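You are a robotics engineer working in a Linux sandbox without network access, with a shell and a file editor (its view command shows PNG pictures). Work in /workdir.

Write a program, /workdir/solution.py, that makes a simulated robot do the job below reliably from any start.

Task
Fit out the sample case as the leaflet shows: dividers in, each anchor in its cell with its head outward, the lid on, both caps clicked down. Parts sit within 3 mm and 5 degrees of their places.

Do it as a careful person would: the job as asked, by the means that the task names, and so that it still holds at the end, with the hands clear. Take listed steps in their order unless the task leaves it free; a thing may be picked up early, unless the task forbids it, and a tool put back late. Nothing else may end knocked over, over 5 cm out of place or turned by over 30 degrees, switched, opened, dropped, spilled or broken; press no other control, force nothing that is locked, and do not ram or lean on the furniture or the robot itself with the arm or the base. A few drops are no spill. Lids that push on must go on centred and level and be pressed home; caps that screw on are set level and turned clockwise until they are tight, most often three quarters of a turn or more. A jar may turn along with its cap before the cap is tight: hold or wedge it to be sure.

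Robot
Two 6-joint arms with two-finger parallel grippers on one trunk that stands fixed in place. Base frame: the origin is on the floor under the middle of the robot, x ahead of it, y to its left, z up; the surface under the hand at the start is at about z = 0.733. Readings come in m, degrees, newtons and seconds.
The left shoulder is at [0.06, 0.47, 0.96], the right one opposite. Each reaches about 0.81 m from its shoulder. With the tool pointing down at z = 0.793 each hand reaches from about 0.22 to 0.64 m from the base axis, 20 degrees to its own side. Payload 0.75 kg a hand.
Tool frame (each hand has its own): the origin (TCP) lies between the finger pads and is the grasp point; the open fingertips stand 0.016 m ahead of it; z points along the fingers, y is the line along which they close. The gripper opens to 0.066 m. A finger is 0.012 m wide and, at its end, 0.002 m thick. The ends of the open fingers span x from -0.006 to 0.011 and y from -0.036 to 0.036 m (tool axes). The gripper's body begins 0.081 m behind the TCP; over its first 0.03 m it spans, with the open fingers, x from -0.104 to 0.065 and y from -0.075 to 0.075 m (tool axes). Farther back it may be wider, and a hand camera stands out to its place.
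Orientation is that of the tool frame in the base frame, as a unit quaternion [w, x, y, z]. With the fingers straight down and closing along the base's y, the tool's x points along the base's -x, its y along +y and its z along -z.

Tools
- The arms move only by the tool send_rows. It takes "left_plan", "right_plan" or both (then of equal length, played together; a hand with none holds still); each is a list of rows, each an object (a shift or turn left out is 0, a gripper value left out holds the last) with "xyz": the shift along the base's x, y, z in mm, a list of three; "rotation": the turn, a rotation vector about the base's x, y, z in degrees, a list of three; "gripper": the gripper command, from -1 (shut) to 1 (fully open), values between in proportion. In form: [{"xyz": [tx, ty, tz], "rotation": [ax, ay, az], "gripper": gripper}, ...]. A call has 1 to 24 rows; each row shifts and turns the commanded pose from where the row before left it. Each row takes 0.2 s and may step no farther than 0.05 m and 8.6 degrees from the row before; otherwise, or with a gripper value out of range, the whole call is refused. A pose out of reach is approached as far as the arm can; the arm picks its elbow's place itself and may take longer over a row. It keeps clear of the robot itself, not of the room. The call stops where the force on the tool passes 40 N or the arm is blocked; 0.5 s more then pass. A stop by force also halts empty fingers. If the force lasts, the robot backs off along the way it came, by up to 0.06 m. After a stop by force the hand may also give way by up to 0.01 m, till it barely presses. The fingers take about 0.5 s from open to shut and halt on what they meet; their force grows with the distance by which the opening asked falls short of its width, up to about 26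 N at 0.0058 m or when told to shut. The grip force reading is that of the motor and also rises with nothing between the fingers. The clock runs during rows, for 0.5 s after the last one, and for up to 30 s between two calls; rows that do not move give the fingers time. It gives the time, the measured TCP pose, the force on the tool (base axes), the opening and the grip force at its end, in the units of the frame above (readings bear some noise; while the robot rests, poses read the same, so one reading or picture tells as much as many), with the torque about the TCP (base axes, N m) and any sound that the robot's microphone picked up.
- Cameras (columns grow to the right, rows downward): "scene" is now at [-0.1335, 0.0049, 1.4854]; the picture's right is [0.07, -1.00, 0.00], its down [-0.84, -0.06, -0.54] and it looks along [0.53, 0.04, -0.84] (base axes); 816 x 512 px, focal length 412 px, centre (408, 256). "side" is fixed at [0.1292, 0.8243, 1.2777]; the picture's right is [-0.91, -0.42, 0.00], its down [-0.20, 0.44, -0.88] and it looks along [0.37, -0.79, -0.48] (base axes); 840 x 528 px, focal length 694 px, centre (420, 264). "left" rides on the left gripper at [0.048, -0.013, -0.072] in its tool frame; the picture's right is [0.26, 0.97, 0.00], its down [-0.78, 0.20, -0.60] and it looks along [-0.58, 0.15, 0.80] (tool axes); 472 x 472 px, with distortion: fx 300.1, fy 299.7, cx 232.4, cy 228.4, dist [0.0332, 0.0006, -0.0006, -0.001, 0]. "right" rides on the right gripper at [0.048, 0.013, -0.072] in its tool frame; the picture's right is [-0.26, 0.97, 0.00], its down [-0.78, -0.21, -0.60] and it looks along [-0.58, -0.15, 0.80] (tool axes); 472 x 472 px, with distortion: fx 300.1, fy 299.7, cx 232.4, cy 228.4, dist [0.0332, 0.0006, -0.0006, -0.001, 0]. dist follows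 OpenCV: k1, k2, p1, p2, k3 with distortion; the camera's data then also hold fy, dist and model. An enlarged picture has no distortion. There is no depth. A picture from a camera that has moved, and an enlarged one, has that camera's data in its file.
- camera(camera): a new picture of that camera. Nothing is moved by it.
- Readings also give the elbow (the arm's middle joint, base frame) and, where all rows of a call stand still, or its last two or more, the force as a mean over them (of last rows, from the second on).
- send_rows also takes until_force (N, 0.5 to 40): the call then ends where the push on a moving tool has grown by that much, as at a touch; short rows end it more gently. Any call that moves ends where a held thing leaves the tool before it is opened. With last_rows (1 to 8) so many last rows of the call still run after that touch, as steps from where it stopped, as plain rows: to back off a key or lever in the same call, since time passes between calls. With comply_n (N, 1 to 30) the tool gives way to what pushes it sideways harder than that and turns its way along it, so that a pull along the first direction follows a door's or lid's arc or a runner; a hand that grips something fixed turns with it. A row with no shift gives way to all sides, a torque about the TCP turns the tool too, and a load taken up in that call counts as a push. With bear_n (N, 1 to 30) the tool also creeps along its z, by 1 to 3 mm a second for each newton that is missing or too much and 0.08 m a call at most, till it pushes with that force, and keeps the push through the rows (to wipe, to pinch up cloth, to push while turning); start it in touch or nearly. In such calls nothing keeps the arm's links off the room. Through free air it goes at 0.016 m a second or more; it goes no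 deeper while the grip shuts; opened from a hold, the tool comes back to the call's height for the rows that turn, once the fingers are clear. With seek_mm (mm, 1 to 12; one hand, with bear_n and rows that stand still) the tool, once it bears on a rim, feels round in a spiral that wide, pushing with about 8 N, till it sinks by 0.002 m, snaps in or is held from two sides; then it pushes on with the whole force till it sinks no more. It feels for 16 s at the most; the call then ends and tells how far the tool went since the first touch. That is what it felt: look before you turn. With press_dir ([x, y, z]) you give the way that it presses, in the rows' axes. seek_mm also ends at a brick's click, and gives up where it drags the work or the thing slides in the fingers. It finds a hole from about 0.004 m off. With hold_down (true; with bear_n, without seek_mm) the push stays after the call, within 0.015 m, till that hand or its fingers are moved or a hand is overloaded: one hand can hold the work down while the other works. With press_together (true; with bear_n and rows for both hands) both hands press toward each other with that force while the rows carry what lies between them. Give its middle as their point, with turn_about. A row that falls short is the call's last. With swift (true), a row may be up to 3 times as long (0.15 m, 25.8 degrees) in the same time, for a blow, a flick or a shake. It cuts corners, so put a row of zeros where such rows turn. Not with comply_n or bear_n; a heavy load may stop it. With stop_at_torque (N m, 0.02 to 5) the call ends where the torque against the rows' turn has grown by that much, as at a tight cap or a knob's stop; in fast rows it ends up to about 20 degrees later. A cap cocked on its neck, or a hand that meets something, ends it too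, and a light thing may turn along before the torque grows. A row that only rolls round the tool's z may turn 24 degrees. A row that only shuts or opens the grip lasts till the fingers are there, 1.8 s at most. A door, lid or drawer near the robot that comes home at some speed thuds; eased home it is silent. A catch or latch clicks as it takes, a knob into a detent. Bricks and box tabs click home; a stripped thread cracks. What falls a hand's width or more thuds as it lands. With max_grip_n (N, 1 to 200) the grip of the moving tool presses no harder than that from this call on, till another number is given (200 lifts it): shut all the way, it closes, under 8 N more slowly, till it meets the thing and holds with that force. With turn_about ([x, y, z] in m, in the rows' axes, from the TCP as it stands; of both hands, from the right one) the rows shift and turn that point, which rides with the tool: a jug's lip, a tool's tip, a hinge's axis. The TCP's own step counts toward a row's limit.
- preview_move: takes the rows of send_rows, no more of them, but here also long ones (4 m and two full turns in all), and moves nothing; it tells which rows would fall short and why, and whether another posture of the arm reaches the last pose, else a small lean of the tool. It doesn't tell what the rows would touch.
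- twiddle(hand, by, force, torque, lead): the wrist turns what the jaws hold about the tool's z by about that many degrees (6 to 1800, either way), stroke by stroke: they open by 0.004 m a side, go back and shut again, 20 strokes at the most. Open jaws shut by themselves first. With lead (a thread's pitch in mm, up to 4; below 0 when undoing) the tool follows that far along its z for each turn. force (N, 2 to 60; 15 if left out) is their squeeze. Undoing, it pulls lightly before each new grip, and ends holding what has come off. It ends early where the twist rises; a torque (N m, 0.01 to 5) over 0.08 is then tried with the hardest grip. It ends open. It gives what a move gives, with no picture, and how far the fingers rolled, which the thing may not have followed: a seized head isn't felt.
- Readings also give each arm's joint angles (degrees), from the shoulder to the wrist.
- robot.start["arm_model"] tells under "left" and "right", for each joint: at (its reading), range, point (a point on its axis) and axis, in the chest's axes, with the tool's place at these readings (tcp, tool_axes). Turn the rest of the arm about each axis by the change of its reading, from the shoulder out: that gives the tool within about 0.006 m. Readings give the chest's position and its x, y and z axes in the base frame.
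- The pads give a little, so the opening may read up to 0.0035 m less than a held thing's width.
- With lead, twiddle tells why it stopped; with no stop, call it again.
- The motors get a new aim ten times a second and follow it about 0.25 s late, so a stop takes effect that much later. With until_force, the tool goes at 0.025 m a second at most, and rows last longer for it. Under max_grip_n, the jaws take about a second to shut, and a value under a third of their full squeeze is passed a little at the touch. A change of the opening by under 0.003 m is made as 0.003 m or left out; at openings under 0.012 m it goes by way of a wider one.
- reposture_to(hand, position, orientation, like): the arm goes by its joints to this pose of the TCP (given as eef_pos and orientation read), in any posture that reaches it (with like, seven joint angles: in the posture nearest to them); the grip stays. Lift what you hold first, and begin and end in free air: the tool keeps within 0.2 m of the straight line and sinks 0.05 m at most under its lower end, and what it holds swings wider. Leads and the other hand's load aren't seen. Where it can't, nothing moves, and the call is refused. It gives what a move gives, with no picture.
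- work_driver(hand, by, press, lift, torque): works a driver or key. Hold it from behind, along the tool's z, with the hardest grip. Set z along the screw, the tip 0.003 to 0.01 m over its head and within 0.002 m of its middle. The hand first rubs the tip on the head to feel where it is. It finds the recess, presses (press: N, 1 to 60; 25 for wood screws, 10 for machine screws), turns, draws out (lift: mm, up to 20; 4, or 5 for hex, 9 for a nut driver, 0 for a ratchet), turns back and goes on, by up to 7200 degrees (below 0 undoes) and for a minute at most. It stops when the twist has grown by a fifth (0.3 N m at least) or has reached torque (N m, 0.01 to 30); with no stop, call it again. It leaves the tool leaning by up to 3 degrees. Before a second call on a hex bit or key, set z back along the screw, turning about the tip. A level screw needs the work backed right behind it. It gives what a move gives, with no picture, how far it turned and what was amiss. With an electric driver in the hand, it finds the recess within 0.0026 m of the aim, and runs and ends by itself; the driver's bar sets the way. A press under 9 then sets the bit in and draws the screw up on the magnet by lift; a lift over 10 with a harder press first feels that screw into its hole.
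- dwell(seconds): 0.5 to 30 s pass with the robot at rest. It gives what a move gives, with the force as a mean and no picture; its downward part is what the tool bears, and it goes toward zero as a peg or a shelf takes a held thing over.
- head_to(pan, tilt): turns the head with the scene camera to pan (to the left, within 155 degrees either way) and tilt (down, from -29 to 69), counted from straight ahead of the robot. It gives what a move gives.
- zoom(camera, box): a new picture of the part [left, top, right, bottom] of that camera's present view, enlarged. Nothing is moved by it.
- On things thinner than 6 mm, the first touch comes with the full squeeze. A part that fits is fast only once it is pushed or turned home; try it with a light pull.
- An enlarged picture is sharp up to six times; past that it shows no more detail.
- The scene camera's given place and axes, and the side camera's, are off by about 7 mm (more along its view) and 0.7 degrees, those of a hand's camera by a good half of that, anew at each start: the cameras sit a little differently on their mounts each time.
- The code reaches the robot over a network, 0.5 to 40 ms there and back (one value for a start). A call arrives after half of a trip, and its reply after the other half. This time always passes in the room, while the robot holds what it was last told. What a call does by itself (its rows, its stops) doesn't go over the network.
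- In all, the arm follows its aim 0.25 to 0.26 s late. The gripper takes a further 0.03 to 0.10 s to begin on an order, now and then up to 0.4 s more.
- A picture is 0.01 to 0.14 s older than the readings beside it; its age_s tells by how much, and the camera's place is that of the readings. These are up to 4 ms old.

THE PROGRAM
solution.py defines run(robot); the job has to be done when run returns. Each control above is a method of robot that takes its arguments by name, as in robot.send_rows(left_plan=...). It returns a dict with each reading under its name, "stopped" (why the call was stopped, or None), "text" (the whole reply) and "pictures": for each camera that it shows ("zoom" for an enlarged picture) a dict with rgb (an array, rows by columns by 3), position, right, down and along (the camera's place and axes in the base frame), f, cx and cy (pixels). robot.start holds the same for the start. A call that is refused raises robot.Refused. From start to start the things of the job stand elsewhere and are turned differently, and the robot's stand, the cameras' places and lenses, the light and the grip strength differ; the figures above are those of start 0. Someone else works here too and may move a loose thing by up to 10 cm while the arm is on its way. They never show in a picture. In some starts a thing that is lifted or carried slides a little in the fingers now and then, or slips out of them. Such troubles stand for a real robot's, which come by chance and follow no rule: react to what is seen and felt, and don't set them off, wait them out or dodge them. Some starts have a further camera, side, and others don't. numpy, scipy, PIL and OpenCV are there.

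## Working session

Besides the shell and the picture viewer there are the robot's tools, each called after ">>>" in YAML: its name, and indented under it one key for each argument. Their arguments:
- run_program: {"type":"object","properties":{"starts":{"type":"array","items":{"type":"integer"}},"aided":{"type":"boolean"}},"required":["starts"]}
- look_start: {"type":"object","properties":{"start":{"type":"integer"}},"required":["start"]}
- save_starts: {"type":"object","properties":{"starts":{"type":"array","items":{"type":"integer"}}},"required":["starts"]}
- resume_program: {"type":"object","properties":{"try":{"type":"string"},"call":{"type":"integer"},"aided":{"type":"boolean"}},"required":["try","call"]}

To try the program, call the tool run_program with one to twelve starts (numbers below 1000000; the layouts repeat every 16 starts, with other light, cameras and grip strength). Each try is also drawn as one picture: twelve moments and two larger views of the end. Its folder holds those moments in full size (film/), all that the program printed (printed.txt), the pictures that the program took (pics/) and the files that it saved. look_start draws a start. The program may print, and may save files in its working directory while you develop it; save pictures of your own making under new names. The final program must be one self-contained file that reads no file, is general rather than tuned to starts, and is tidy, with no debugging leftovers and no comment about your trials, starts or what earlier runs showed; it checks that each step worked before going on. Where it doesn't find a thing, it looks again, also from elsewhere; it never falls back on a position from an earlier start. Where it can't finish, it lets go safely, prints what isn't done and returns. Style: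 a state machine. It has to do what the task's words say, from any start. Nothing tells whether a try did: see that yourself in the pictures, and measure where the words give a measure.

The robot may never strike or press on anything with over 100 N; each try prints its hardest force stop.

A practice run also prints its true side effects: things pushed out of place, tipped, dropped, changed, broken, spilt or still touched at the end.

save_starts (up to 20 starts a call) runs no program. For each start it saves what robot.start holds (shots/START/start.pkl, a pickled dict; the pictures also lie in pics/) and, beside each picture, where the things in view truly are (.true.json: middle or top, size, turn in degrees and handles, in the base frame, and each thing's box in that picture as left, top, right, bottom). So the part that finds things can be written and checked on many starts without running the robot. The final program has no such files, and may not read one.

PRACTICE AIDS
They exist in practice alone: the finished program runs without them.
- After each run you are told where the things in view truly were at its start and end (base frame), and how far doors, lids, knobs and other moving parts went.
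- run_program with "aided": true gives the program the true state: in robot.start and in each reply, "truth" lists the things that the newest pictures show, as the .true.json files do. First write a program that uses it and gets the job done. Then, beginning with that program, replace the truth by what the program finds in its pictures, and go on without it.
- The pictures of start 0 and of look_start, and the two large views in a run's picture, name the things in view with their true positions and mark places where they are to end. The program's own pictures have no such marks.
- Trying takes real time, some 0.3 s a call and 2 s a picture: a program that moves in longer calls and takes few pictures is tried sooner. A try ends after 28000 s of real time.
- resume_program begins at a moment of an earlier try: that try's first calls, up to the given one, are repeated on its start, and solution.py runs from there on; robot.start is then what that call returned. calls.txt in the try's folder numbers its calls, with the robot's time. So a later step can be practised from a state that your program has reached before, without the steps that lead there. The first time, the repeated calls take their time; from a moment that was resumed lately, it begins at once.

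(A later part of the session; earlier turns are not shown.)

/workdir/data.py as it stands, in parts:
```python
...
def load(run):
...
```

```bash
cd /workdir; ls shots | tr '\n' ' '; ls shots/195 shots/195/pics
```

```text
0 1 10 11 12 13 14 15 18 195 2 3 34 4 5 50 5011 5027 5043 5059 5075 5091 5107 5123 5139 5155 5171 5187 5203 5219 5235 5251 5267 5283 5299 6 66 7 8 82 9 98 shots/195:
pics
start.pkl

shots/195/pics:
000_left.json
000_left.png
000_left.true.json
000_right.json
000_right.png
000_right.true.json
000_scene.json
000_scene.png
000_scene.true.json
000_side.json
000_side.png
000_side.true.json
```

```bash
cd /workdir && cat > tmp/t86.py <<'E'
import json,glob,pickle,sys,numpy as np
for n in sorted(int(d.split('/')[1]) for d in glob.glob('shots/*')):
    if not (int(sys.argv[1])<=n<=int(sys.argv[2])): continue
    T={}
    for f in glob.glob(f'shots/{n}/pics/*.true.json'):
        j=json.load(open(f)); 
        for t in (j if isinstance(j,list) else j.get('things',[])): T[t['name']]=t
    s=pickle.load(open(f'shots/{n}/start.pkl','rb'))
    c=T.get('wooden sample case')
    print(n,n%16,c and (c['centre'],c['yaw']),s['head pan, tilt'],s['left_eef_pos'],s['right_eef_pos'])
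E
./py tmp/t86.py 100 6000
```

```text
195 3 ([0.385, -0.505, 0.746], -136.0) [-43.8, 58.9] [0.2869, -0.0147, 0.9318] [0.2973, -0.3639, 1.002]
5011 3 ([0.529, -0.036, 0.759], -91.0) [1.5, 47.3] [0.3374, 0.1042, 0.9884] [0.3733, -0.1854, 0.9917]
5027 3 ([0.529, -0.036, 0.756], -91.0) [-11.6, 48.5] [0.2707, 0.103, 1.0652] [0.412, -0.2108, 0.9717]
5043 3 ([0.529, -0.036, 0.764], -91.0) [4.4, 58.3] [0.2838, 0.0545, 1.0409] [0.3767, -0.1783, 1.0025]
5059 3 ([0.385, -0.505, 0.753], -136.0) [-50.2, 56.4] [0.288, -0.0004, 0.9387] [0.4969, -0.4712, 0.9294]
5075 3 ([0.385, -0.505, 0.749], -136.0) [-43.2, 48.7] [0.2828, -0.0511, 0.9336] [0.3255, -0.4411, 1.0556]
5091 3 ([0.385, -0.505, 0.749], -136.0) [-28.1, 48.7] [0.289, -0.0104, 1.0347] [0.3566, -0.3769, 0.9767]
5107 3 ([0.529, -0.036, 0.762], -91.0) [-10.9, 48.5] [0.3453, 0.0726, 0.9974] [0.3633, -0.2571, 1.0153]
5123 3 ([0.529, -0.036, 0.761], -91.0) [5.5, 48.0] [0.3286, 0.131, 1.0444] [0.3554, -0.2185, 1.0025]
5139 3 ([0.385, -0.505, 0.749], -136.0) [-38.1, 51.6] [0.2863, -0.0252, 0.9339] [0.265, -0.4034, 0.9648]
5155 3 ([0.529, -0.036, 0.762], -91.0) [-5.7, 51.2] [0.2782, 0.081, 1.074] [0.3385, -0.2447, 1.0152]
5171 3 ([0.528, 0.064, 0.753], -91.0) [-3.6, 53.3] [0.3682, 0.1974, 1.0258] [0.3319, -0.1193, 1.0403]
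5187 3 ([0.529, -0.036, 0.764], -91.0) [-3.7, 54.7] [0.2824, 0.0635, 1.0784] [0.3722, -0.1885, 1.0134]
5203 3 ([0.529, -0.036, 0.764], -91.0) [0.9, 49.5] [0.3343, 0.1141, 1.0083] [0.3755, -0.2485, 1.0069]
5219 3 ([0.529, -0.036, 0.763], -91.0) [5.0, 49.3] [0.3867, 0.1563, 0.95] [0.3989, -0.293, 0.9812]
5235 3 ([0.385, -0.505, 0.753], -136.0) [-44.9, 50.3] [0.2846, -0.0425, 0.938] [0.4968, -0.4712, 0.9283]
5251 3 ([0.529, -0.036, 0.764], -91.0) [-11.6, 48.8] [0.3378, 0.1027, 0.9809] [0.369, -0.1937, 0.9761]
5267 3 ([0.385, -0.505, 0.752], -136.0) [-48.1, 51.4] [0.2874, -0.0116, 0.9374] [0.3442, -0.3988, 1.036]
5283 3 ([0.385, -0.505, 0.75], -136.0) [-33.8, 50.7] [0.2855, -0.0339, 0.9351] [0.3353, -0.4389, 1.0]
5299 3 ([0.529, -0.036, 0.755], -91.0) [2.1, 60.1] [0.3408, 0.0929, 1.0069] [0.3608, -0.21, 1.0566]
```

>>> save_starts:
  starts: [6000,6001,6002,6004,6005,6006,6007,6008,6009,6010,6011,6012,6013,6014,6015,6016,6017,6018,6020,6021]

```text
shots/6000: start.pkl, pics/000_scene.true.json, pics/000_right.true.json, pics/000_left.true.json, pics/000_side.true.json
shots/6001: start.pkl, pics/000_scene.true.json, pics/000_right.true.json, pics/000_left.true.json, pics/000_side.true.json
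shots/6002: start.pkl, pics/000_scene.true.json, pics/000_right.true.json, pics/000_left.true.json, pics/000_side.true.json
shots/6004: start.pkl, pics/000_scene.true.json, pics/000_right.true.json, pics/000_left.true.json, pics/000_side.true.json
shots/6005: start.pkl, pics/000_scene.true.json, pics/000_right.true.json, pics/000_left.true.json, pics/000_side.true.json
shots/6006: start.pkl, pics/000_scene.true.json, pics/000_right.true.json, pics/000_left.true.json, pics/000_side.true.json
shots/6007: start.pkl, pics/000_scene.true.json, pics/000_right.true.json, pics/000_left.true.json, pics/000_side.true.json
shots/6008: start.pkl, pics/000_scene.true.json, pics/000_right.true.json, pics/000_left.true.json, pics/000_side.true.json
shots/6009: start.pkl, pics/000_scene.true.json, pics/000_right.true.json, pics/000_left.true.json, pics/000_side.true.json
shots/6010: start.pkl, pics/000_scene.true.json, pics/000_right.true.json, pics/000_left.true.json, pics/000_side.true.json
shots/6011: start.pkl, pics/000_scene.true.json, pics/000_right.true.json, pics/000_left.true.json, pics/000_side.true.json
shots/6012: start.pkl, pics/000_scene.true.json, pics/000_right.true.json, pics/000_left.true.json, pics/000_side.true.json
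shots/6013: start.pkl, pics/000_scene.true.json, pics/000_right.true.json, pics/000_left.true.json, pics/000_side.true.json
shots/6014: start.pkl, pics/000_scene.true.json, pics/000_right.true.json, pics/000_left.true.json, pics/000_side.true.json
shots/6015: start.pkl, pics/000_scene.true.json, pics/000_right.true.json, pics/000_left.true.json, pics/000_side.true.json
shots/6016: start.pkl, pics/000_scene.true.json, pics/000_right.true.json, pics/000_left.true.json, pics/000_side.true.json
shots/6017: start.pkl, pics/000_scene.true.json, pics/000_right.true.json, pics/000_left.true.json, pics/000_side.true.json
shots/6018: start.pkl, pics/000_scene.true.json, pics/000_right.true.json, pics/000_left.true.json, pics/000_side.true.json
shots/6020: start.pkl, pics/000_scene.true.json, pics/000_right.true.json, pics/000_left.true.json, pics/000_side.true.json
shots/6021: start.pkl, pics/000_scene.true.json, pics/000_right.true.json, pics/000_left.true.json, pics/000_side.true.json
```

>>> save_starts:
  starts: [6022,6023,6024,6025,6026,6027,6028,6029,6030,6031,6032,6033,6034,6036,6037,6038,6039,6040,6041,6042]

```text
shots/6022: start.pkl, pics/000_scene.true.json, pics/000_right.true.json, pics/000_left.true.json, pics/000_side.true.json
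shots/6023: start.pkl, pics/000_scene.true.json, pics/000_right.true.json, pics/000_left.true.json, pics/000_side.true.json
shots/6024: start.pkl, pics/000_scene.true.json, pics/000_right.true.json, pics/000_left.true.json, pics/000_side.true.json
shots/6025: start.pkl, pics/000_scene.true.json, pics/000_right.true.json, pics/000_left.true.json, pics/000_side.true.json
shots/6026: start.pkl, pics/000_scene.true.json, pics/000_right.true.json, pics/000_left.true.json, pics/000_side.true.json
shots/6027: start.pkl, pics/000_scene.true.json, pics/000_right.true.json, pics/000_left.true.json, pics/000_side.true.json
shots/6028: start.pkl, pics/000_scene.true.json, pics/000_right.true.json, pics/000_left.true.json, pics/000_side.true.json
shots/6029: start.pkl, pics/000_scene.true.json, pics/000_right.true.json, pics/000_left.true.json, pics/000_side.true.json
shots/6030: start.pkl, pics/000_scene.true.json, pics/000_right.true.json, pics/000_left.true.json, pics/000_side.true.json
shots/6031: start.pkl, pics/000_scene.true.json, pics/000_right.true.json, pics/000_left.true.json, pics/000_side.true.json
shots/6032: start.pkl, pics/000_scene.true.json, pics/000_right.true.json, pics/000_left.true.json, pics/000_side.true.json
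shots/6033: start.pkl, pics/000_scene.true.json, pics/000_right.true.json, pics/000_left.true.json, pics/000_side.true.json
shots/6034: start.pkl, pics/000_scene.true.json, pics/000_right.true.json, pics/000_left.true.json, pics/000_side.true.json
shots/6036: start.pkl, pics/000_scene.true.json, pics/000_right.true.json, pics/000_left.true.json, pics/000_side.true.json
shots/6037: start.pkl, pics/000_scene.true.json, pics/000_right.true.json, pics/000_left.true.json, pics/000_side.true.json
shots/6038: start.pkl, pics/000_scene.true.json, pics/000_right.true.json, pics/000_left.true.json, pics/000_side.true.json
shots/6039: start.pkl, pics/000_scene.true.json, pics/000_right.true.json, pics/000_left.true.json, pics/000_side.true.json
shots/6040: start.pkl, pics/000_scene.true.json, pics/000_right.true.json, pics/000_left.true.json, pics/000_side.true.json
shots/6041: start.pkl, pics/000_scene.true.json, pics/000_right.true.json, pics/000_left.true.json, pics/000_side.true.json
shots/6042: start.pkl, pics/000_scene.true.json, pics/000_right.true.json, pics/000_left.true.json, pics/000_side.true.json
```

>>> save_starts:
  starts: [6043,6044,6045,6046,6047,6048,6049,6050,6052,6053,6054,6055,6056,6057,6058,6059,6060,6061,6062,6063]

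```text
shots/6043: start.pkl, pics/000_scene.true.json, pics/000_right.true.json, pics/000_left.true.json, pics/000_side.true.json
shots/6044: start.pkl, pics/000_scene.true.json, pics/000_right.true.json, pics/000_left.true.json, pics/000_side.true.json
shots/6045: start.pkl, pics/000_scene.true.json, pics/000_right.true.json, pics/000_left.true.json, pics/000_side.true.json
shots/6046: start.pkl, pics/000_scene.true.json, pics/000_right.true.json, pics/000_left.true.json, pics/000_side.true.json
shots/6047: start.pkl, pics/000_scene.true.json, pics/000_right.true.json, pics/000_left.true.json, pics/000_side.true.json
shots/6048: start.pkl, pics/000_scene.true.json, pics/000_right.true.json, pics/000_left.true.json, pics/000_side.true.json
shots/6049: start.pkl, pics/000_scene.true.json, pics/000_right.true.json, pics/000_left.true.json, pics/000_side.true.json
shots/6050: start.pkl, pics/000_scene.true.json, pics/000_right.true.json, pics/000_left.true.json, pics/000_side.true.json
shots/6052: start.pkl, pics/000_scene.true.json, pics/000_right.true.json, pics/000_left.true.json, pics/000_side.true.json
shots/6053: start.pkl, pics/000_scene.true.json, pics/000_right.true.json, pics/000_left.true.json, pics/000_side.true.json
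shots/6054: start.pkl, pics/000_scene.true.json, pics/000_right.true.json, pics/000_left.true.json, pics/000_side.true.json
shots/6055: start.pkl, pics/000_scene.true.json, pics/000_right.true.json, pics/000_left.true.json, pics/000_side.true.json
shots/6056: start.pkl, pics/000_scene.true.json, pics/000_right.true.json, pics/000_left.true.json, pics/000_side.true.json
shots/6057: start.pkl, pics/000_scene.true.json, pics/000_right.true.json, pics/000_left.true.json, pics/000_side.true.json
shots/6058: start.pkl, pics/000_scene.true.json, pics/000_right.true.json, pics/000_left.true.json, pics/000_side.true.json
shots/6059: start.pkl, pics/000_scene.true.json, pics/000_right.true.json, pics/000_left.true.json, pics/000_side.true.json
shots/6060: start.pkl, pics/000_scene.true.json, pics/000_right.true.json, pics/000_left.true.json, pics/000_side.true.json
shots/6061: start.pkl, pics/000_scene.true.json, pics/000_right.true.json, pics/000_left.true.json, pics/000_side.true.json
shots/6062: start.pkl, pics/000_scene.true.json, pics/000_right.true.json, pics/000_left.true.json, pics/000_side.true.json
shots/6063: start.pkl, pics/000_scene.true.json, pics/000_right.true.json, pics/000_left.true.json, pics/000_side.true.json
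```

```bash
cd /workdir && ./py tmp/t86.py 6000 7000 | awk '{print $2,$3,$4,$6}' | sort -n | uniq -c
```

```text
      4 0 ([0.49, -0.068, -92.0)
      4 1 ([0.553, 0.057, -91.0)
      1 2 ([0.572, -0.121, 11.0)
      3 2 ([0.572, -0.122, 11.0)
      4 4 ([0.548, -0.027, 100.0)
      4 5 ([0.495, 0.01, -89.0)
      1 6 ([0.502, -0.012, -74.0)
      3 6 ([0.502, -0.013, -74.0)
      4 7 ([0.551, -0.008, 84.0)
      4 8 ([0.515, 0.044, -102.0)
      3 9 ([0.464, 0.019, -87.0)
      1 9 ([0.509, 0.074, -87.0)
      4 10 ([0.477, 0.011, -97.0)
      4 11 ([0.547, -0.031, -91.0)
      4 12 ([0.446, -0.032, -92.0)
      4 13 ([0.598, 0.027, -80.0)
      2 14 ([0.452, 0.015, -93.0)
      2 14 ([0.452, 0.015, -94.0)
      4 15 ([0.478, 0.074, 5.0)
```

```bash
cd /workdir
cat src/85_plans.py
```

```text
# ---------------------------------------------------------------------------------------------- plans

Plan = collections.namedtuple("Plan", "arm part grasp target final")
Plan.__doc__ = "Which arm takes which part how, and its target: a seat in the case if final, else a pose on the table."

MAX_STRAIN = 1.13
LEEWAY = 6  # degrees by which a part, once it is held, may be rolled further than was allowed on taking it
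SWING = 25 * DEG  # how far a part may turn between the fingers on its way


class Planner:
    """Chooses grasps, places and ways that the arms can manage without touching anything else."""

    def __init__(self, bench):
        self.bench, self.arms = bench, bench.arms
        self.palm = palm_shape().wireframe(14)
        self.fingers = {k: finger_shape(k, BLACK).wireframe(4) for k in (-1, 1)}
        self.failures = collections.Counter()

    @contextlib.contextmanager
    def trying(self, plan):
        """Notes if a grasp meets with a setback, so that others get their turn."""
        try:
            yield
        except Setback:
            self.failures[plan.arm, plan.part, plan.grasp.pose.tobytes()] += 1
            raise

    def free_arms(self):
        return [arm for arm in self.arms if not arm.held]

    def hand_points(self, gap):
        return np.vstack([self.palm] + [points + [0, k * gap / 2, 0] for k, points in self.fingers.items()])

    def clearance(self, points, ignore=(), limit=20.0):
        """How near the points come to the things on the table and to the robot's platform."""
        return min(body.shape.distance(apply(inverse(body.world()), points), limit)
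                   for body in self.bench.scenery() + [self.bench.platform] if body not in ignore)

    def effort(self, arm, pose, gap, ignore):
        """What speaks against holding the hand so: strain and lack of room."""
        strain = arm.chain.strain(pose)
        if strain > MAX_STRAIN:
            return np.inf
        points, platform = apply(pose, self.hand_points(gap)), self.bench.platform
        room = min(self.clearance(points, [*ignore, platform]), points[:len(self.palm), 2].min(),
                   platform.shape.distance(apply(arm.as_read(pose), self.palm), 20))
        return strain ** 2 + max(0, 1 - room / 8) ** 2 * 3 if room > 0 else np.inf

    def picks(self, part, grasps, count=100, ignore=()):
        """The cheapest ways to get at a part, each as its cost, the arm and the grasp."""
        for arm in self.arms:
            if arm.held is part:
                return [(0, arm, arm.plan.grasp._replace(pose=inverse(part.stance()) @ arm.hand.pose))]
        picks = []
        for grasp, arm in itertools.product(sorted(grasps, key=lambda grasp: grasp.cost), self.free_arms()):
            if len(picks) == count and grasp.cost > picks[-1][0]:
                break
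            cost = (grasp.cost + self.failures[arm, part, grasp.pose.tobytes()] / 2
                    + self.effort(arm, part.hand_at(grasp), grasp.gap, [part, *ignore]))
            if cost < np.inf:
                picks = sorted(picks + [(cost, arm, grasp)], key=first)[:count]
        return picks

    def plans(self, part, targets, final):
        """Yields the ways to take a part to targets, given as (handicap, pose), the easiest first.

        The poses are seats in the case if final, else they are counted from the table.
        """
        picks = self.picks(part, part.grasps(final), 100 if final else 16)
        options = sorted(((cost + handicap, arm, grasp, target) for cost, arm, grasp in picks
                          for handicap, target in targets), key=first)
        ready = []
        for cost, arm, grasp, target in options:
            while ready and ready[0][0] <= cost:
                yield ready.pop(0)[1]
            take = part.hand_at(grasp)
            put = part.hand_for(raised(self.bench.case.world() @ target, 24) if final else target, take, final)
            cost += self.effort(arm, put, grasp.width if final else grasp.gap, [part])
            cost += 0.03 * norm(difference(put, take)[3:])
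            if cost < np.inf and (not final or part.suits(take, LEEWAY)):
                ready = sorted(ready + [(cost, Plan(arm, part, grasp, target, final))], key=first)
        yield from (plan for _, plan in ready)

    def seats_for(self, part, case_pose):
        """The free seats for a part. Of two loose caps, each gets the pin on its side."""
        seats = self.bench.free_seats(part)
        if isinstance(part, Cap) and all(cap.found for cap in self.bench.caps):
            side = part.middle()[1] - np.mean([cap.middle()[1] for cap in self.bench.caps])
            return [max(seats, key=lambda seat: side * (case_pose @ seat)[1, 3])]
        return seats

    def seat_plan(self, part, seats=None):
        seats = seats or self.seats_for(part, self.bench.case.pose)
        targets = [(0, seat @ symmetry) for seat in seats for symmetry in part.symmetries]
        return next(self.plans(part, targets, True), None)

    def touch_plan(self, part, touches):
        """The best of the ways to put the fingertips on a part that is in its seat."""
        for _, arm, grasp in self.picks(part, touches):
            return Plan(arm, part, grasp, next(filter(part.sits_in, part.seats)), True)
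        raise Setback(f"no hand reaches the {part.name}")

    def viewpoint(self):
        """An arm that is to look into the case, and the pose of its hand for that."""
        case = self.bench.case
        for _, arm, grasp in self.picks(case, case.viewpoints(), 1):
            return arm, case.hand_at(grasp)
        raise Setback("no hand can look into the case")

    def free_places(self, part, keep_clear):
        """Poses on the table, with handicaps, in which a part is easy to take and off the patches to keep clear."""
        taken = np.float32(~self.bench.table)
        taken[:cells_of([225, 0])[0]] = 1
        for other in self.bench.found():
            if other is not part:
                paint(taken, other.corners(12 if other.shape.high[2] > 25 else 0), 1)
        for points in keep_clear:
            paint(taken, points, 1)
        room = cv2.distanceTransform(np.uint8(taken == 0), cv2.DIST_L2, 5) * GRID_STEP
        spots = np.array(list(itertools.product(range(260, 720, 10), range(-600, 601, 10))), float)
        stretch = np.min([np.linalg.norm(spots - arm.chain.shoulder[:2], axis=1) for arm in self.arms], axis=0)
        way = np.linalg.norm(spots - part.middle()[:2], axis=1)
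        places, (length, width) = [], part.shape.high[:2] - [0, 10]
        footprint = box(np.linspace(-length, length, 7), np.linspace(-width, width, 7), [0])
        for yaw in np.arange(-180, 180, 30) * DEG:
            heading = turn(z=yaw_of(part.world()) + yaw)
            covered = spots[:, None] + apply(heading, footprint)[:, :2]
            free = np.minimum(room[cells_of(covered)].min(axis=1) + 10, room[cells_of(spots)])
            cost = way / 500 + np.maximum(0, 50 - free) / 15 + np.maximum(0, stretch - 490) / 60
            cost[(free < 30) | (way < 25) | (stretch > 700) | (stretch < 240)] = np.inf
            while cost.min() < np.inf:
                places.append((cost.min(), shift(*spots[cost.argmin()]) @ heading @ part.lies[0]))
                cost[np.linalg.norm(spots - spots[cost.argmin()], axis=1) < 55] = np.inf
        return places

    def aside_plan(self, part, case_poses, keep_clear=()):
        """A way to set a part down so that it can go on to one of its seats once the case is in its last pose.

        Failing that, it is a way to bring the part nearer, or to remove a neighbour that keeps the hands from it.
        """
        case, lid = self.bench.case, self.bench.lid
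        if not self.picks(part, part.grasps(False), 1):
            neighbour, hand = self.hindrance(part, len(keep_clear))
            return self.aside_plan(neighbour, case_poses, [*keep_clear, hand])
        swept = [apply(pose, patch(PIN_X + 20, CASE_Y + 20)) for pose in case_poses]
        places = self.free_places(part, [*keep_clear, *swept])
        if isinstance(part, Cap) and lid.seated() and not part.seated():
            places += [(1, lid.world() @ shift(x, y, LID_PANE) @ turn(z=yaw * DEG))
                       for x in (-40, 40) for y in (-50, 50) for yaw in range(0, 360, 30)]
        seats, fallback, dead_ends = self.seats_for(part, case_poses[-1]), None, []
        for plan in self.plans(part, places, False):
            if all(norm(difference(plan.target, other) / spread(150, 150, 30, 40, 40, 40)) > 1 for other in dead_ends):
                with part.imagined_at(plan.target), case.imagined_at(case_poses[-1]):
                    if self.seat_plan(part, seats):
                        return plan
                fallback = fallback or plan
                dead_ends += [plan.target @ symmetry for symmetry in part.symmetries]
        if not fallback:
            raise Setback(f"there is no place for the {part.name}")
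        return fallback

    def hindrance(self, part, depth):
        """The small part that lies most in the way of taking a part, and the points of the hand that would take it."""
        others = [other for other in self.bench.scenery()
                  if isinstance(other, (Anchor, Cap)) and other.parent is None and other is not part]
        picks = self.picks(part, part.grasps(False), 1, others)
        if not picks or depth > 2:
            raise Setback(f"no hand reaches the {part.name}")
        _, _, grasp = picks[0]
        hand = apply(part.world() @ grasp.pose, self.hand_points(grasp.gap))
        return min(others, key=lambda other: other.shape.distance(apply(inverse(other.world()), hand), 20)), hand

    def route(self, arm, goal):
        """Waypoints toward a goal: up, and across at the lowest height that is clear even if the load swings."""
        points, start = self.hand_points(arm.gap), arm.hand.pose
        for swing in (0, -SWING, SWING) if arm.held else ():
            points = np.vstack([points, apply(arm.grip.pose @ turn(y=swing) @ arm.held.pose, arm.held.bounds)])
        routes = []
        for height in (65, 90, 120, 160, 210):
            up, over = (arm.within_reach(raised(pose, max(0, height - apply(pose, points)[:, 2].min())))
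                        for pose in (start, goal))
            across = [*arm.level_stops(up, over), over] if arm.held else [over]
            poses = [arm.chain.forward(joints)[0] for joints in arm.path(across, 40, up)]
            routes.append((self.clearance(np.vstack([apply(pose, points) for pose in poses])), [up, *across]))
            if routes[-1][0] > 14:
                break
        return max(routes, key=first)[1]

    # Moving the case

    def case_stretch(self, pose):
        """How far the arms must stretch, leaning the hands a little, to fill the case at a pose."""
        def stretch(part_middles, points, give):
            arm = min(self.arms, key=lambda arm: norm(arm.chain.shoulder - np.mean(part_middles, axis=0)))
            offsets = np.abs(apply(inverse(pose), arm.chain.shoulder) - points)[:, :2]
            return np.linalg.norm(np.maximum(offsets - give, 0), axis=1).max()

        bench = self.bench
        loose = [anchor for anchor in bench.anchors if not anchor.seated()]
        return max(stretch([anchor.middle() for anchor in loose], patch(55.5, 72), (55, 0)),
                   stretch([bench.rack.middle()], patch(0, 54), (55, 0)),
                   stretch([bench.rack.middle()], patch(0, 0), (0, 35)))

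    def case_way(self):
        """The poses through which to slide the case into reach, and the small parts that lie in that way."""
        bench, start = self.bench, self.bench.case.world()
        others = [part for part in bench.found() if bench.case not in part.lineage()]
        outlines = [apply(part.world(), part.bounds[part.bounds[:, 2] == part.shape.low[2]]) for part in others]
        points, firsts = np.vstack(outlines), np.cumsum([0] + [len(outline) for outline in outlines[:-1]])
        small = np.array([isinstance(part, (Anchor, Cap)) for part in others])

        def gaps(pose):
            return np.minimum.reduceat(Case.distances(apply(inverse(pose), points)), firsts)

        def cost_of(goal, margin=0):
            cells, feet = apply(goal, patch(55.5, 72)), apply(goal, patch(CASE_X - 30 - margin, CASE_Y - 35 - margin))
            if cells[:, 0].min() < 274 - margin or not bench.table[cells_of(feet)].all():
                return np.inf
            return max(self.case_stretch(goal), 545) + norm(difference(goal, start) / spread(40, 40, 40, 10, 10, 10))

        goals = [shift(x, y) @ turn(z=yaw_of(start) + yaw * DEG)
                 for x in range(345, 430, 8) for y in range(-80, 101, 10) for yaw in range(-90, 91, 10)]
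        inertia = 8 if len(bench.group(bench.case)) == 1 else 20
        best, margins = (cost_of(start, 12) - inertia, [start], []), np.minimum(gaps(start) - 2, 12)
        for cost, goal in sorted(((cost_of(goal), goal) for goal in goals), key=first):
            if cost >= best[0]:
                break
            for lag, swerve in ((1, 0), (2, 0), (0.6, 0), (1, -40), (1, 40)):
                way = [shift(y=swerve * np.sin(t * np.pi))
                       @ moved(start, difference(goal, start) * np.repeat([t, t ** lag], 3))
                       for t in np.linspace(0, 1, 11)]
                blocking = (np.min([gaps(pose) for pose in way], axis=0) < margins) | (gaps(goal) < 20)
                total = cost + 4 * blocking.sum() + abs(lag - 1) + abs(swerve) / 10
                if total < best[0] and not np.any(blocking & ~small):
                    best = total, way, list(itertools.compress(others, blocking))
        return best[1:]

    def case_plan(self, way):
        """The hold on a wall of the case with which an arm gets farthest along a way, and that part of the way."""
        case, options = self.bench.case, []
        for arm, grasp in itertools.product(self.free_arms(), case.grasps(False)):
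            count = next((i for i, pose in enumerate(way) if arm.chain.stretch(pose @ grasp.pose) > 595), len(way))
            if count > 2:
                pull = unit((inverse(way[0]) @ way[count - 1] @ grasp.pose - grasp.pose)[:3, 3])
                lever = np.cross(grasp.pose[:3, 3], pull)
                options.append((grasp.cost + abs(lever[2]) / 80 + (len(way) - count) / 2, arm, grasp, count))
        best_cost, best = np.inf, None
        for cost, arm, grasp, count in sorted(options, key=first):
            for i in (0, count - 1, count // 2):
                if cost < best_cost:
                    with case.imagined_at(way[i]):
                        cost += self.effort(arm, way[i] @ grasp.pose, grasp.gap, [case]) / 2
            if cost < best_cost:
                best_cost, best = cost, Plan(arm, case, grasp, way[:count], False)
        if not best:
            raise Setback("no hand reaches the case")
        return best
```

```bash
cd /workdir && cat src/80_bench.py; sed -n 1,40p src/40_overview.py; sed -n '/^def platform/,/^$/p' src/20_models.py
```

```text
# ---------------------------------------------------------------------------------------------- bench

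TILES = [box((x, x + 390), (y, y + 440), (0, 40)) for x in (150, 500) for y in (-640, -220, 200)]
HAND_PLAY = spread(2, 2, 2, 0.6, 0.6, 0.6)
GRIP_PLAY = spread(3, 0.4, 3, 1, 4, 0.5)
SEEN = 0.5  # the share of its outline by which a thing counts as seen


class Bench:
    """Knows where the things on the table are, and keeps that up to date by looking."""

    def __init__(self, link, arms):
        self.link, self.arms = link, arms
        self.leaflet, self.case = Leaflet("leaflet", leaflet_shape()), Case("case", case_shape())
        self.rack, self.lid = Rack("rack", rack_shape()), Lid("lid", lid_shape())
        self.dividers = [Divider(self.rack, slot) for slot in range(5)]
        self.anchors = [Anchor(metal, head) for metal in CELL_X for head in CELL_Y]
        self.caps = [Cap(f"{which} cap", cap_shape()) for which in ("first", "second")]
        self.kit = [*self.dividers, *self.anchors, self.lid, *self.caps]
        self.parts = [self.leaflet, self.case, self.rack, *self.kit]
        self.table, self.levelled, self.label_seen = None, False, False
        self.link.act("head_to", pan=0, tilt=52)
        picture = self.link.picture("scene")
        self.camera = Camera("scene", picture, raised(given_pose(picture), -USUAL_TABLE_HEIGHT))
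        self.platform = Body("platform", platform_shape(), inverse(given_pose(picture)), self.camera)
        View(self.camera, picture)

    def found(self):
        return [part for part in self.parts if part.known()]

    def scenery(self):
        return [part for part in self.found() if all(part is not arm.held for arm in self.arms)]

    def group(self, part):
        """A part and what lies in it."""
        return [other for other in self.parts if other is part or other.found and other.parent is part]

    def free_seats(self, part):
        others = [other for other in self.kit if type(other) is type(part) and other is not part]
        return [seat for seat in part.seats if not any(other.sits_in(seat) for other in others)]

    def bodies(self):
        floor = [Body("floor", Beyond(self.table))] * self.levelled
        return self.found() + floor + [self.platform] + [body for arm in self.arms for body in arm.bodies]

    def close_up(self, points):
        return View(self.camera, self.link.picture("scene", self.camera.box_around(points)))

    def case_views(self, arms):
        """Close-ups of the case by the head's camera and by those of parked arms."""
        views = [self.close_up(self.case.corners(35))]
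        self.follow(self.case, views[0])
        for arm in arms:
            arm.update()
            view = arm.view(apply(self.case.world(), box((-135, 135), (-100, 100), (0, 70))))
            if self.locate_hand(arm, view, 600) or self.locate_hand(arm, view, 600, lost=True):
                views.append(view)
        return views

    # Finding things

    def survey(self):
        """Looks over the whole table with the head's camera."""
        overview = Overview([self.close_up(tile) for tile in TILES], self.table)
        self.confirm([part for part in self.scenery() if part.parent is None], overview.views)
        if not self.case.found:
            self.find(self.case, overview)
        if self.case.found and all(arm.calibrated for arm in self.arms):
            self.inspect()
        self.find_missing(overview)

    def confirm(self, parts, views):
        """Forgets the things that should be in sight and are not."""
        fits = [Fit(views, self.group(part), self.bodies(), {part: part.play * 4}, 4) for part in parts]
        for part, fit in zip(parts, fits):
            if len(fit.misfits()) > 20 and fit.share() < SEEN:
                fit.undo()
                part.found = False

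    def inspect(self, closely=False):
        """Looks into the case from three sides: at its label, at what should be there, and for what has gone missing.

        Only when a hand looks in closely are things forgotten that don't show.
        """
        views = self.case_views(self.arms)
        hands = {view.camera.parent: HAND_PLAY for view in views[1:]}
        Fit(views, self.scenery(), self.bodies(), {self.case: self.case.play, **hands}, 3)
        if not any(anchor.seated() for anchor in self.anchors):
            self.read_label(views)
        for part in self.kit:
            if part.in_case():
                fit = self.refit_in_case(part, views)
                part.found = not closely or len(fit.misfits()) < 20 or fit.share() > SEEN
        for part in self.kit:
            if not part.found:
                self.find_in_case(part, views)

    def read_label(self, views):
        """Turns the case's frame, if need be, so that the label is on its -y wall."""
        votes = 0
        for side, view in itertools.product((-1, 1), views):
            spots = apply(self.case.world(), box(range(-50, 51, 4), [side * CASE_Y], (12, 15, 22, 25)))
            local = apply(inverse(view.camera.world()), spots)
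            pixels = view.pixels(local)
            seen = view.contains(pixels, 2) & (np.abs(view.cast(pixels, self.bodies())[0] - local[:, 2]) < 1)
            facing = side * unit((inverse(self.case.world()) @ view.camera.world())[:3, 3] - [0, side * CASE_Y, 0])[1]
            if seen.sum() > 30 and facing > 0.2:
                red = view.tints(view.sample(pixels[None, seen]))[0, :, :2].sum(axis=1) > 0.5
                votes += side * facing * np.clip(red.mean() / 0.25 - 1, -1, 2)
        self.label_seen = self.label_seen or abs(votes) > 0.1
        if votes > 0.1:
            for part in self.parts:
                if part.parent is self.case:
                    part.pose = HALF_TURN @ part.pose
            self.case.pose = self.case.pose @ HALF_TURN

    def find_in_case(self, part, views):
        results = [(0.6, part.pose, part.parent, False)]
        for seat in self.free_seats(part):
            part.pose, part.parent, part.found = seat, self.case, True
            fit = self.refit_in_case(part, views)
            results.append((fit.share() * (fit.matches() > 25), part.pose, self.case, True))
        _, part.pose, part.parent, part.found = max(results, key=first)

    def refit_in_case(self, part, views):
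        """Fits a part in the case. It is taken to rest at its seat's height unless it shows to be stuck higher."""
        last = part.pose
        if not part.seated():
            part.pose = min(part.seats, key=lambda seat: norm(part.miss(seat)))
        fit = self.refit(part, part, views, part.play * 6, [], part.strays)
        resting, part.pose = part.pose, last
        perched = self.refit(part, part, views, spread(3, 3, 4, 3, 3, 2), [], part.perches if fit.share() < 0.6 else [])
        if not part.seated() and perched.share() > max(SEEN, fit.share() + 0.1):
            return perched
        part.pose = resting
        return fit

    def find_missing(self, overview):
        for part in (self.case, self.rack, self.lid, self.leaflet):
            if not part.found:
                self.find(part, overview)
        if not self.levelled:
            self.level(overview)
        racked = [divider for divider in self.dividers if divider.parent is self.rack and self.rack.found]
        for divider in racked:
            divider.found = True
        self.confirm(racked, overview.views)
        for metal in CELL_X:
            self.find_anchors([a for a in self.anchors if a.metal == metal and not a.found], overview)
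        for part in self.caps + self.dividers:
            if not part.found:
                self.find(part, overview)

    def level(self, overview):
        """Corrects the head camera's height and tilt so that the big things lie flat on the table."""
        free = {part: spread(20, 20, rz=2) if part.parent is None else spread(2, 0.3) for part in self.found()}
        for reach in (6, 3):
            Fit(overview.views, [part for part in self.found() if part is not self.leaflet], self.bodies(),
                {**free, self.camera: spread(3, 3, 15, 1, 1, 1)}, reach)
        overview.layers.clear()
        self.table = overview.table = overview.find_table()
        self.levelled = True

    def try_poses(self, part, poses, views):
        """Fits a missing part from some poses. Gives the best share of its outline seen, and that pose.

        Only a little of the outline is excused for being hidden, or any straight edge could pass for the part.
        """
        targets, free = self.group(part), {part: spread(8, 8, rz=6)}
        if not self.levelled:
            free[self.camera] = spread(0, 0, 15)
        reaches, results = (25, 12, 4) if part.shape.high[1] > 50 else (12, 4), []
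        for pose in poses:
            part.place(pose)
            fits = [Fit(views, targets, self.bodies() + targets, free, reach) for reach in reaches]
            pose, sight, eye = part.pose, part.middle() - self.camera.pose[:3, 3], self.camera.pose[2, 3]
            whole = sum(Outline(view, body, targets, 1).count for view in views for body in targets)
            share = min(fits[-1].share(), fits[-1].matches() / (0.7 * whole + 1))
            fits[0].undo()
            parallax = sight[:2] / sight[2] * (eye - self.camera.pose[2, 3])
            results.append((share, shift(*parallax) @ pose))
        return max(results, key=first)

    def find(self, part, overview):
        """Seeks a part by its own colours, and then as anything that covers as much of the table."""
        plan = [apply(inverse(part.world()), member.corners()) * [1, 1, 0] for member in self.group(part)]
        spots = (spot for pattern in (part.pattern, [(ANY_COLOUR, plan)])
                 for spot, _ in overview.search(pattern, part.height, self.bodies(), 3, part.turns))
        best = part.proof, part.pose, part.parent, False
        for spot in spots:
            share, pose = self.try_poses(part, [spot @ lie for lie in part.lies], overview.views)
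            if part is self.rack:
                share, pose = self.try_poses(part, [pose @ shift(y=k * RACK_PITCH) for k in (-1, 0, 1)], overview.views)
            best = max(best, (share, pose, None, True), key=first)
            if share > 0.7:
                break
        _, part.pose, part.parent, part.found = best
        self.label_seen &= part is not self.case or any(anchor.seated() for anchor in self.anchors)

    def find_anchors(self, anchors, overview):
        """Finds anchors of one metal, and tells them apart by their heads."""
        if not anchors:
            return
        spots = overview.search(anchors[0].pattern, Anchor.height, self.bodies(), len(anchors) + 3, Anchor.turns)
        scores, poses = np.zeros((len(spots), len(anchors))), {}
        for row, (spot, _) in enumerate(spots):
            view = overview.views[0]
            if view.camera is self.camera:
                view = self.close_up(apply(spot, patch(60, 20)))
            for column, anchor in enumerate(anchors):
                likenesses = [self.likeness(anchor, spot @ lie, view) for lie in anchor.lies]
                scores[row, column], poses[row, column] = max(likenesses, key=first)
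        for row, column in zip(*linear_sum_assignment(-scores)):
            anchor = anchors[column]
            anchor.pose, anchor.found = poses[row, column], scores[row, column] > anchor.proof - 0.1

    def likeness(self, anchor, pose, view):
        """Fits a missing anchor from a pose. Gives how well its outline and its head suit the view, and its pose."""
        share, anchor.pose = self.try_poses(anchor, [pose], [view])
        mismatch = view.mismatch(anchor, apply(anchor.stance(), Anchor.HEAD), self.bodies())
        return (share > anchor.proof) * (share - mismatch), anchor.pose

    # Looking from a hand

    def locate_hand(self, arm, view, depth=200, lost=False):
        """Fits a hand's pose to what its camera sees at about that depth. Tells whether it fitted."""
        doubt, predicted = arm.calibration.doubt(arm.drive.joints()) + lost * np.diag(3 * HAND_PLAY) ** 2, arm.hand.pose
        deviations = np.repeat([np.sqrt(np.trace(doubt[k:k + 3, k:k + 3]) / 3) for k in (0, 3)], 3)
        reach = min(25.0, 2.5 * (deviations[0] + depth * deviations[3]))
        guesses = np.random.default_rng(0).multivariate_normal(np.zeros(6), 2 * doubt, 24 if deviations[0] > 4 else 0)
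        results = []
        for guess in [np.zeros(6), *guesses]:
            arm.hand.pose = moved(predicted, guess)
            for distance in (reach, 8) if reach > 8 else (reach,):
                fit = Fit([view], self.scenery(), self.bodies(), {arm.hand: deviations}, distance)
            results.append((fit.share(), arm.hand.pose))
            if fit.share() > 0.7:
                break
        share, pose = max(results, key=first)
        arm.hand.pose = pose if share > 0.4 else predicted
        return share > 0.4

    def refit(self, part, frame, views, play, guesses, far_guesses=()):
        """Fits a part by moving a frame, from where that is and from guesses around it. Gives the best fit."""
        start, results = frame.pose, []
        for guess, enough in [(g, 0.93) for g in (spread(), *guesses)] + [(g, 0.7) for g in far_guesses]:
            if results and max(results, key=first)[0] > enough:
                break
            frame.pose = start
            frame.nudge(guess)
            for reach in (5, 3):
                fit = Fit(views, [part], self.bodies(), {frame: play}, reach)
            results.append((fit.share() - 0.01 * bool(results), frame.pose, fit))
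        _, frame.pose, fit = max(results, key=first)
        return fit

    def refit_in_hand(self, arm, views):
        """Fits a held part. It is taken not to have slipped or rolled unless that clearly shows."""
        part = arm.held
        best = self.refit(part, arm.grip, views, GRIP_PLAY, SLIDES)
        doubts = [(arm.grip, PINCH, GRIP_PLAY, part.slips)] * (best.share() < 0.7)
        doubts += [(part, part.pose, part.twist * 3, [part.twist * k for k in (-5, 5, -10, 10)])] * any(part.twist)
        for frame, start, play, guesses in doubts:
            last, frame.pose = frame.pose, start
            fit = self.refit(part, frame, views, play, guesses)
            if fit.share() > best.share() + 0.08:
                best = fit
            else:
                frame.pose = last
        return best

    def follow(self, part, view):
        """Refits a thing that may have shifted a little on the table, in a view of the head's camera."""
        before, results = part.pose, []
        for reach in (3, 12, 25):
            part.pose = before
            Fit([view], [part], self.bodies(), {part: spread(reach, reach, rz=reach / 3)}, reach)
            fit = Fit([view], [part], self.bodies(), {part: spread(1, 1, rz=0.3)}, 3)
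            if len(fit.misfits()) < 20 or fit.share() > 0.72:
                return
            results.append((fit.share(), part.pose))
        share, part.pose = max(results, key=first)
        if share < SEEN:
            part.pose = before
            raise Setback(f"the {part.name} is not where it was")

    def look(self, arm, part=None):
        """Measures the hand, the part that it holds or is about to take, and what lies around them."""
        around = arm.hand.pose[:3, 3] if part is None else part.middle()
        at_case = part is not None and norm(around - self.case.middle()) < 170
        views = [arm.view()] + (self.case_views([other for other in self.arms if other is not arm]) if at_case else
                                [self.close_up(apply(shift(*around[:2], 30), patch(130, 200)))])
        free = {other: other.play for other in self.scenery()}
        free.update({view.camera.parent: HAND_PLAY for view in views if view.camera is not self.camera})
        if not self.locate_hand(arm, views[0]) and part is None:
            raise Setback(f"the {arm.side} camera does not see what it should")
        if part is not None:
            if part is arm.held:
                fit = self.refit_in_hand(arm, views)
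                free[arm.grip], free[part] = spread(1, 0.3, 1, 0.5, 1, 0.3), part.twist
            elif part.parent is self.case:
                fit = self.refit_in_case(part, views)
            else:
                fit = self.refit(part, part, views, part.play * 6, part.strays)
            if fit.share() < 0.4:
                part.found = part.parent is not self.case
                raise Setback(f"the {part.name} is not where it was")
        fit = Fit(views, self.found(), self.bodies(), free, 3)
        for each in self.arms:
            if each.hand in free:
                each.seen_at(fit.covariance(each.hand) if fit.share(camera=each.camera) > 0.4 else None)
        return fit

    def search(self, arm):
        """Looks for missing things with the camera of a hand."""
        view = arm.view()
        self.locate_hand(arm, view)
        overview = Overview([view])
        self.table = overview.table = overview.table | self.table
        self.find_missing(overview)




# ------------------------------------------------------------------------------------- table overview

GRID_STEP, GRID_ORIGIN, GRID_SHAPE = 2.5, np.array([100.0, -720.0]), (330, 576)


def cells_of(points):
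    """The rows and columns of the table grid under the points."""
    cells = np.rint((np.asarray(points)[..., :2] - GRID_ORIGIN) / GRID_STEP).astype(int)
    return tuple(np.moveaxis(np.clip(cells, 0, np.array(GRID_SHAPE) - 1), -1, 0))


def paint(grid, points, value, origin=GRID_ORIGIN):
    """Fills the convex hull of the points, as seen from above."""
    corners = np.rint((points[:, 1::-1] - origin[::-1]) / GRID_STEP * 16).astype(np.int32)
    cv2.fillConvexPoly(grid, cv2.convexHull(corners), float(value), shift=4)


def grown(grid, distance):
    size = 2 * int(round(distance / GRID_STEP)) + 1
    return cv2.dilate(grid.astype(np.float32), cv2.getStructuringElement(cv2.MORPH_ELLIPSE, (size, size)))


def patch(half_x, half_y, x=0.0, y=0.0):
    return box((x - half_x, x + half_x), (y - half_y, y + half_y), [0])


class Beyond:
    """Stands in for the shape of what shows past the edges of the table, given by its cells."""

    pieces = []

    def __init__(self, table):
        self.table = table

    def hit(self, origin, rays):
        depth = origin[2] / np.maximum(-rays[:, 2], 1e-3)
        on_table = self.table[cells_of(origin + rays * depth[:, None])]
        return np.where(on_table, np.inf, 2 * depth), np.full(len(rays), UNKNOWN)

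def platform_shape():
    """The plate on which the arms stand, in the base frame."""
    return Shape([(UNKNOWN, box((-60, 178), (-640, 640), (790, 830)))])
```

```bash
cd /workdir && grep -h "cap" runs/057_start179/printed.txt | grep "ASIDE\|SEAT " | cut -c1-150; grep -h -A4 "SEAT \w* cap" runs/057_start179/printed.txt | grep " go " | cut -c1-100; ./py - <<'E'
import pickle,numpy as np
s=pickle.load(open('shots/195/start.pkl','rb'))
for j in s['arm_model']['right']['joints'] if 'joints' in s['arm_model']['right'] else [s['arm_model']['right']]: print(j)
E
```

```text
 129  199 ASIDE second cap left [351.  23.   9.] [-0. -0.] [460. 430.   0.] roll -0
1279 1718 SEAT first cap right [-0. -0.] roll 0
1343 1812 SEAT second cap left [0. 0.] roll -0
1280 1731   go [290. 520. 300.] miss [-0.7 -0.1 -2.4  0.1  0.4 -0.3]
1281 1733   go [ 291. -518.  300.] miss [-1.2  1.   3.9 -0.3 -0.6  0.1]
1282 1737   go [ 301. -240.   55.] miss [ 0.9  0.2  3.  -0.1  0.  -0.5]
1345 1826   go [ 290. -520.  300.] miss [-1.4 -0.4  3.9 -0.3 -1.  -0.1]
1346 1827   go [289. 520. 298.] miss [-0.1 -0.1  0.1  0.   0.  -0. ]
1348 1835   go [462. 433.  55.] miss [-0.8 -0.  -0.2  0.2  0.3  0.3]
{'at': [24.09, -16.79, 0.0, 118.86, 0.01, 79.03, 23.97], 'range': [[-175.0, 175.0], [-104.0, 70.0], [0.0, 0.0], [2.0, 178.0], [-175.0, 175.0], [-105.0, 126.0], [-175.0, 175.0]], 'point': [[0.06, -0.47, -0.048], [0.06, -0.47, 0.0], [0.06, -0.47, 0.0], [0.0329, -0.4821, 0.3044], [0.2115, -0.4023, 0.2626], [0.3008, -0.3624, 0.2417], [0.2989, -0.3632, 0.1369]], 'axis': [[0.0, 0.0, 1.0], [-0.4081, 0.9129, 0.0], [0.0, 0.0, 0.0], [-0.4081, 0.9129, 0.0], [0.8927, 0.3991, -0.2092], [-0.4081, 0.913, 0.0002], [-0.0177, -0.0077, -0.9998]], 'slides': [False, False, False, False, False, False, False], 'tcp': [0.2973, -0.3639, 0.0419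], 'tool_axes': [[-0.9999, -0.0012, 0.0169], [-0.0013, 1.0, -0.0077], [-0.0169, -0.0077, -0.9998]]}
```

```bash
cd /workdir && cat > tmp/t87.py <<'E'
import cv2,numpy as np,pickle
ims=[]
for n in [6000,6001,6002,5011]+list(range(6004,6016))+[6016,6017,6018,5027]:
    s=pickle.load(open(f'shots/{n}/start.pkl','rb')); im=cv2.resize(s['pictures']['scene']['rgb'][:,:,::-1],(340,213),interpolation=cv2.INTER_AREA).copy()
    cv2.putText(im,f'{n} L{n%16}',(4,205),0,0.5,(0,255,255),1); ims.append(im)
cv2.imwrite('tmp/m.png',np.vstack([np.hstack(ims[i:i+4]) for i in range(0,20,4)]))
E
./py tmp/t87.py; sed -n 40,113p src/40_overview.py
```

```text
class Overview:
    """The table as seen from above, put together from views of one camera."""

    def __init__(self, views, table=None):
        self.views, self.layers = views, {}
        self.table = self.find_table() if table is None else table

    def colours(self, height):
        """The colour seen at each cell of a level plane."""
        if height not in self.layers:
            places = np.dstack([np.dstack(np.indices(GRID_SHAPE)) * GRID_STEP + GRID_ORIGIN,
                                np.full(GRID_SHAPE, height)])
            tint = np.full(GRID_SHAPE + (3,), 9, np.float32)
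            for view in self.views:
                pixels = view.project(places)
                seen = view.contains(pixels, 1)
                tint[seen] = view.tints(view.sample(pixels)[seen])
            distance = np.array([unlikeness(tint, PALETTE[colour]) + 2 * np.log(PALETTE[colour, 3:6].prod() / 3e-4)
                                 for colour in range(PAPER)])
            self.layers[height] = np.where(distance.min(axis=0) < 30, distance.argmin(axis=0), UNKNOWN)
        return self.layers[height]

    def find_table(self):
        """The cells that lie on the table."""
        green = cv2.erode(np.uint8(self.colours(0) == TABLE), np.ones((5, 5), np.uint8))
        _, labels, stats, _ = cv2.connectedComponentsWithStats(green)
        cells = np.argwhere((labels > 0) & (stats[labels, cv2.CC_STAT_AREA] > 2000))
        grid = np.zeros(GRID_SHAPE, np.float32)
        if len(cells):
            paint(grid, cells * GRID_STEP + GRID_ORIGIN, 1)
        return grid > 0

    def covered(self, bodies, height):
        """The cells of a level plane at which the bodies are seen."""
        grid, eye = np.zeros(GRID_SHAPE, np.float32), self.views[0].camera.world()[:3, 3]
        for body in bodies:
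            pose = body.world()
            for piece in body.shape.pieces:
                rays = apply(pose, piece) - eye
                if rays[:, 2].max() < 0:
                    paint(grid, eye + rays * (height - eye[2]) / np.minimum(rays[:, 2:], -20), 1)
        return grown(grid, 3) > 0

    def search(self, pattern, height, known, count=1, turns=60):
        """The likeliest poses of a pattern, best first, each with a score of up to 1.

        The pattern lists colours and patches: these colours are on these patches and not around them.
        """
        free = ~self.covered(known, height)
        evidence = [(np.isin(self.colours(height), colours) & free).astype(np.float32) for colours, _ in pattern]
        radius = max(np.linalg.norm(np.vstack(patches), axis=1).max() for _, patches in pattern)
        half = int(radius / GRID_STEP) + 8
        best, best_yaw = np.zeros(GRID_SHAPE, np.float32), np.zeros(GRID_SHAPE)
        for yaw in np.arange(turns * len(pattern)) * np.pi / turns:
            score = 0
            for seen, (_, patches) in zip(evidence, pattern):
                inside = np.zeros((2 * half + 1,) * 2, np.float32)
                for corners in patches:
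                    paint(inside, apply(turn(z=yaw), corners), 1, np.full(2, -half * GRID_STEP))
                around = grown(inside, 16) - grown(inside, 7)
                score = score + cv2.filter2D(seen, -1, inside / inside.sum() - around / around.sum()) / len(pattern)
            best_yaw[score > best] = yaw
            best = np.maximum(best, score)
        found, best = [], best * self.table
        while len(found) < count and best.max() > 0.15:
            cell = np.unravel_index(best.argmax(), GRID_SHAPE)
            pose = shift(*(np.array(cell) * GRID_STEP + GRID_ORIGIN)) @ turn(z=best_yaw[cell])
            found.append((pose, float(best[cell])))
            size = np.abs(np.vstack([corners for _, patches in pattern for corners in patches])).max(axis=0)
            paint(best, apply(pose, patch(size[0] + 14, size[1] + 12)), 0)
        return found
```

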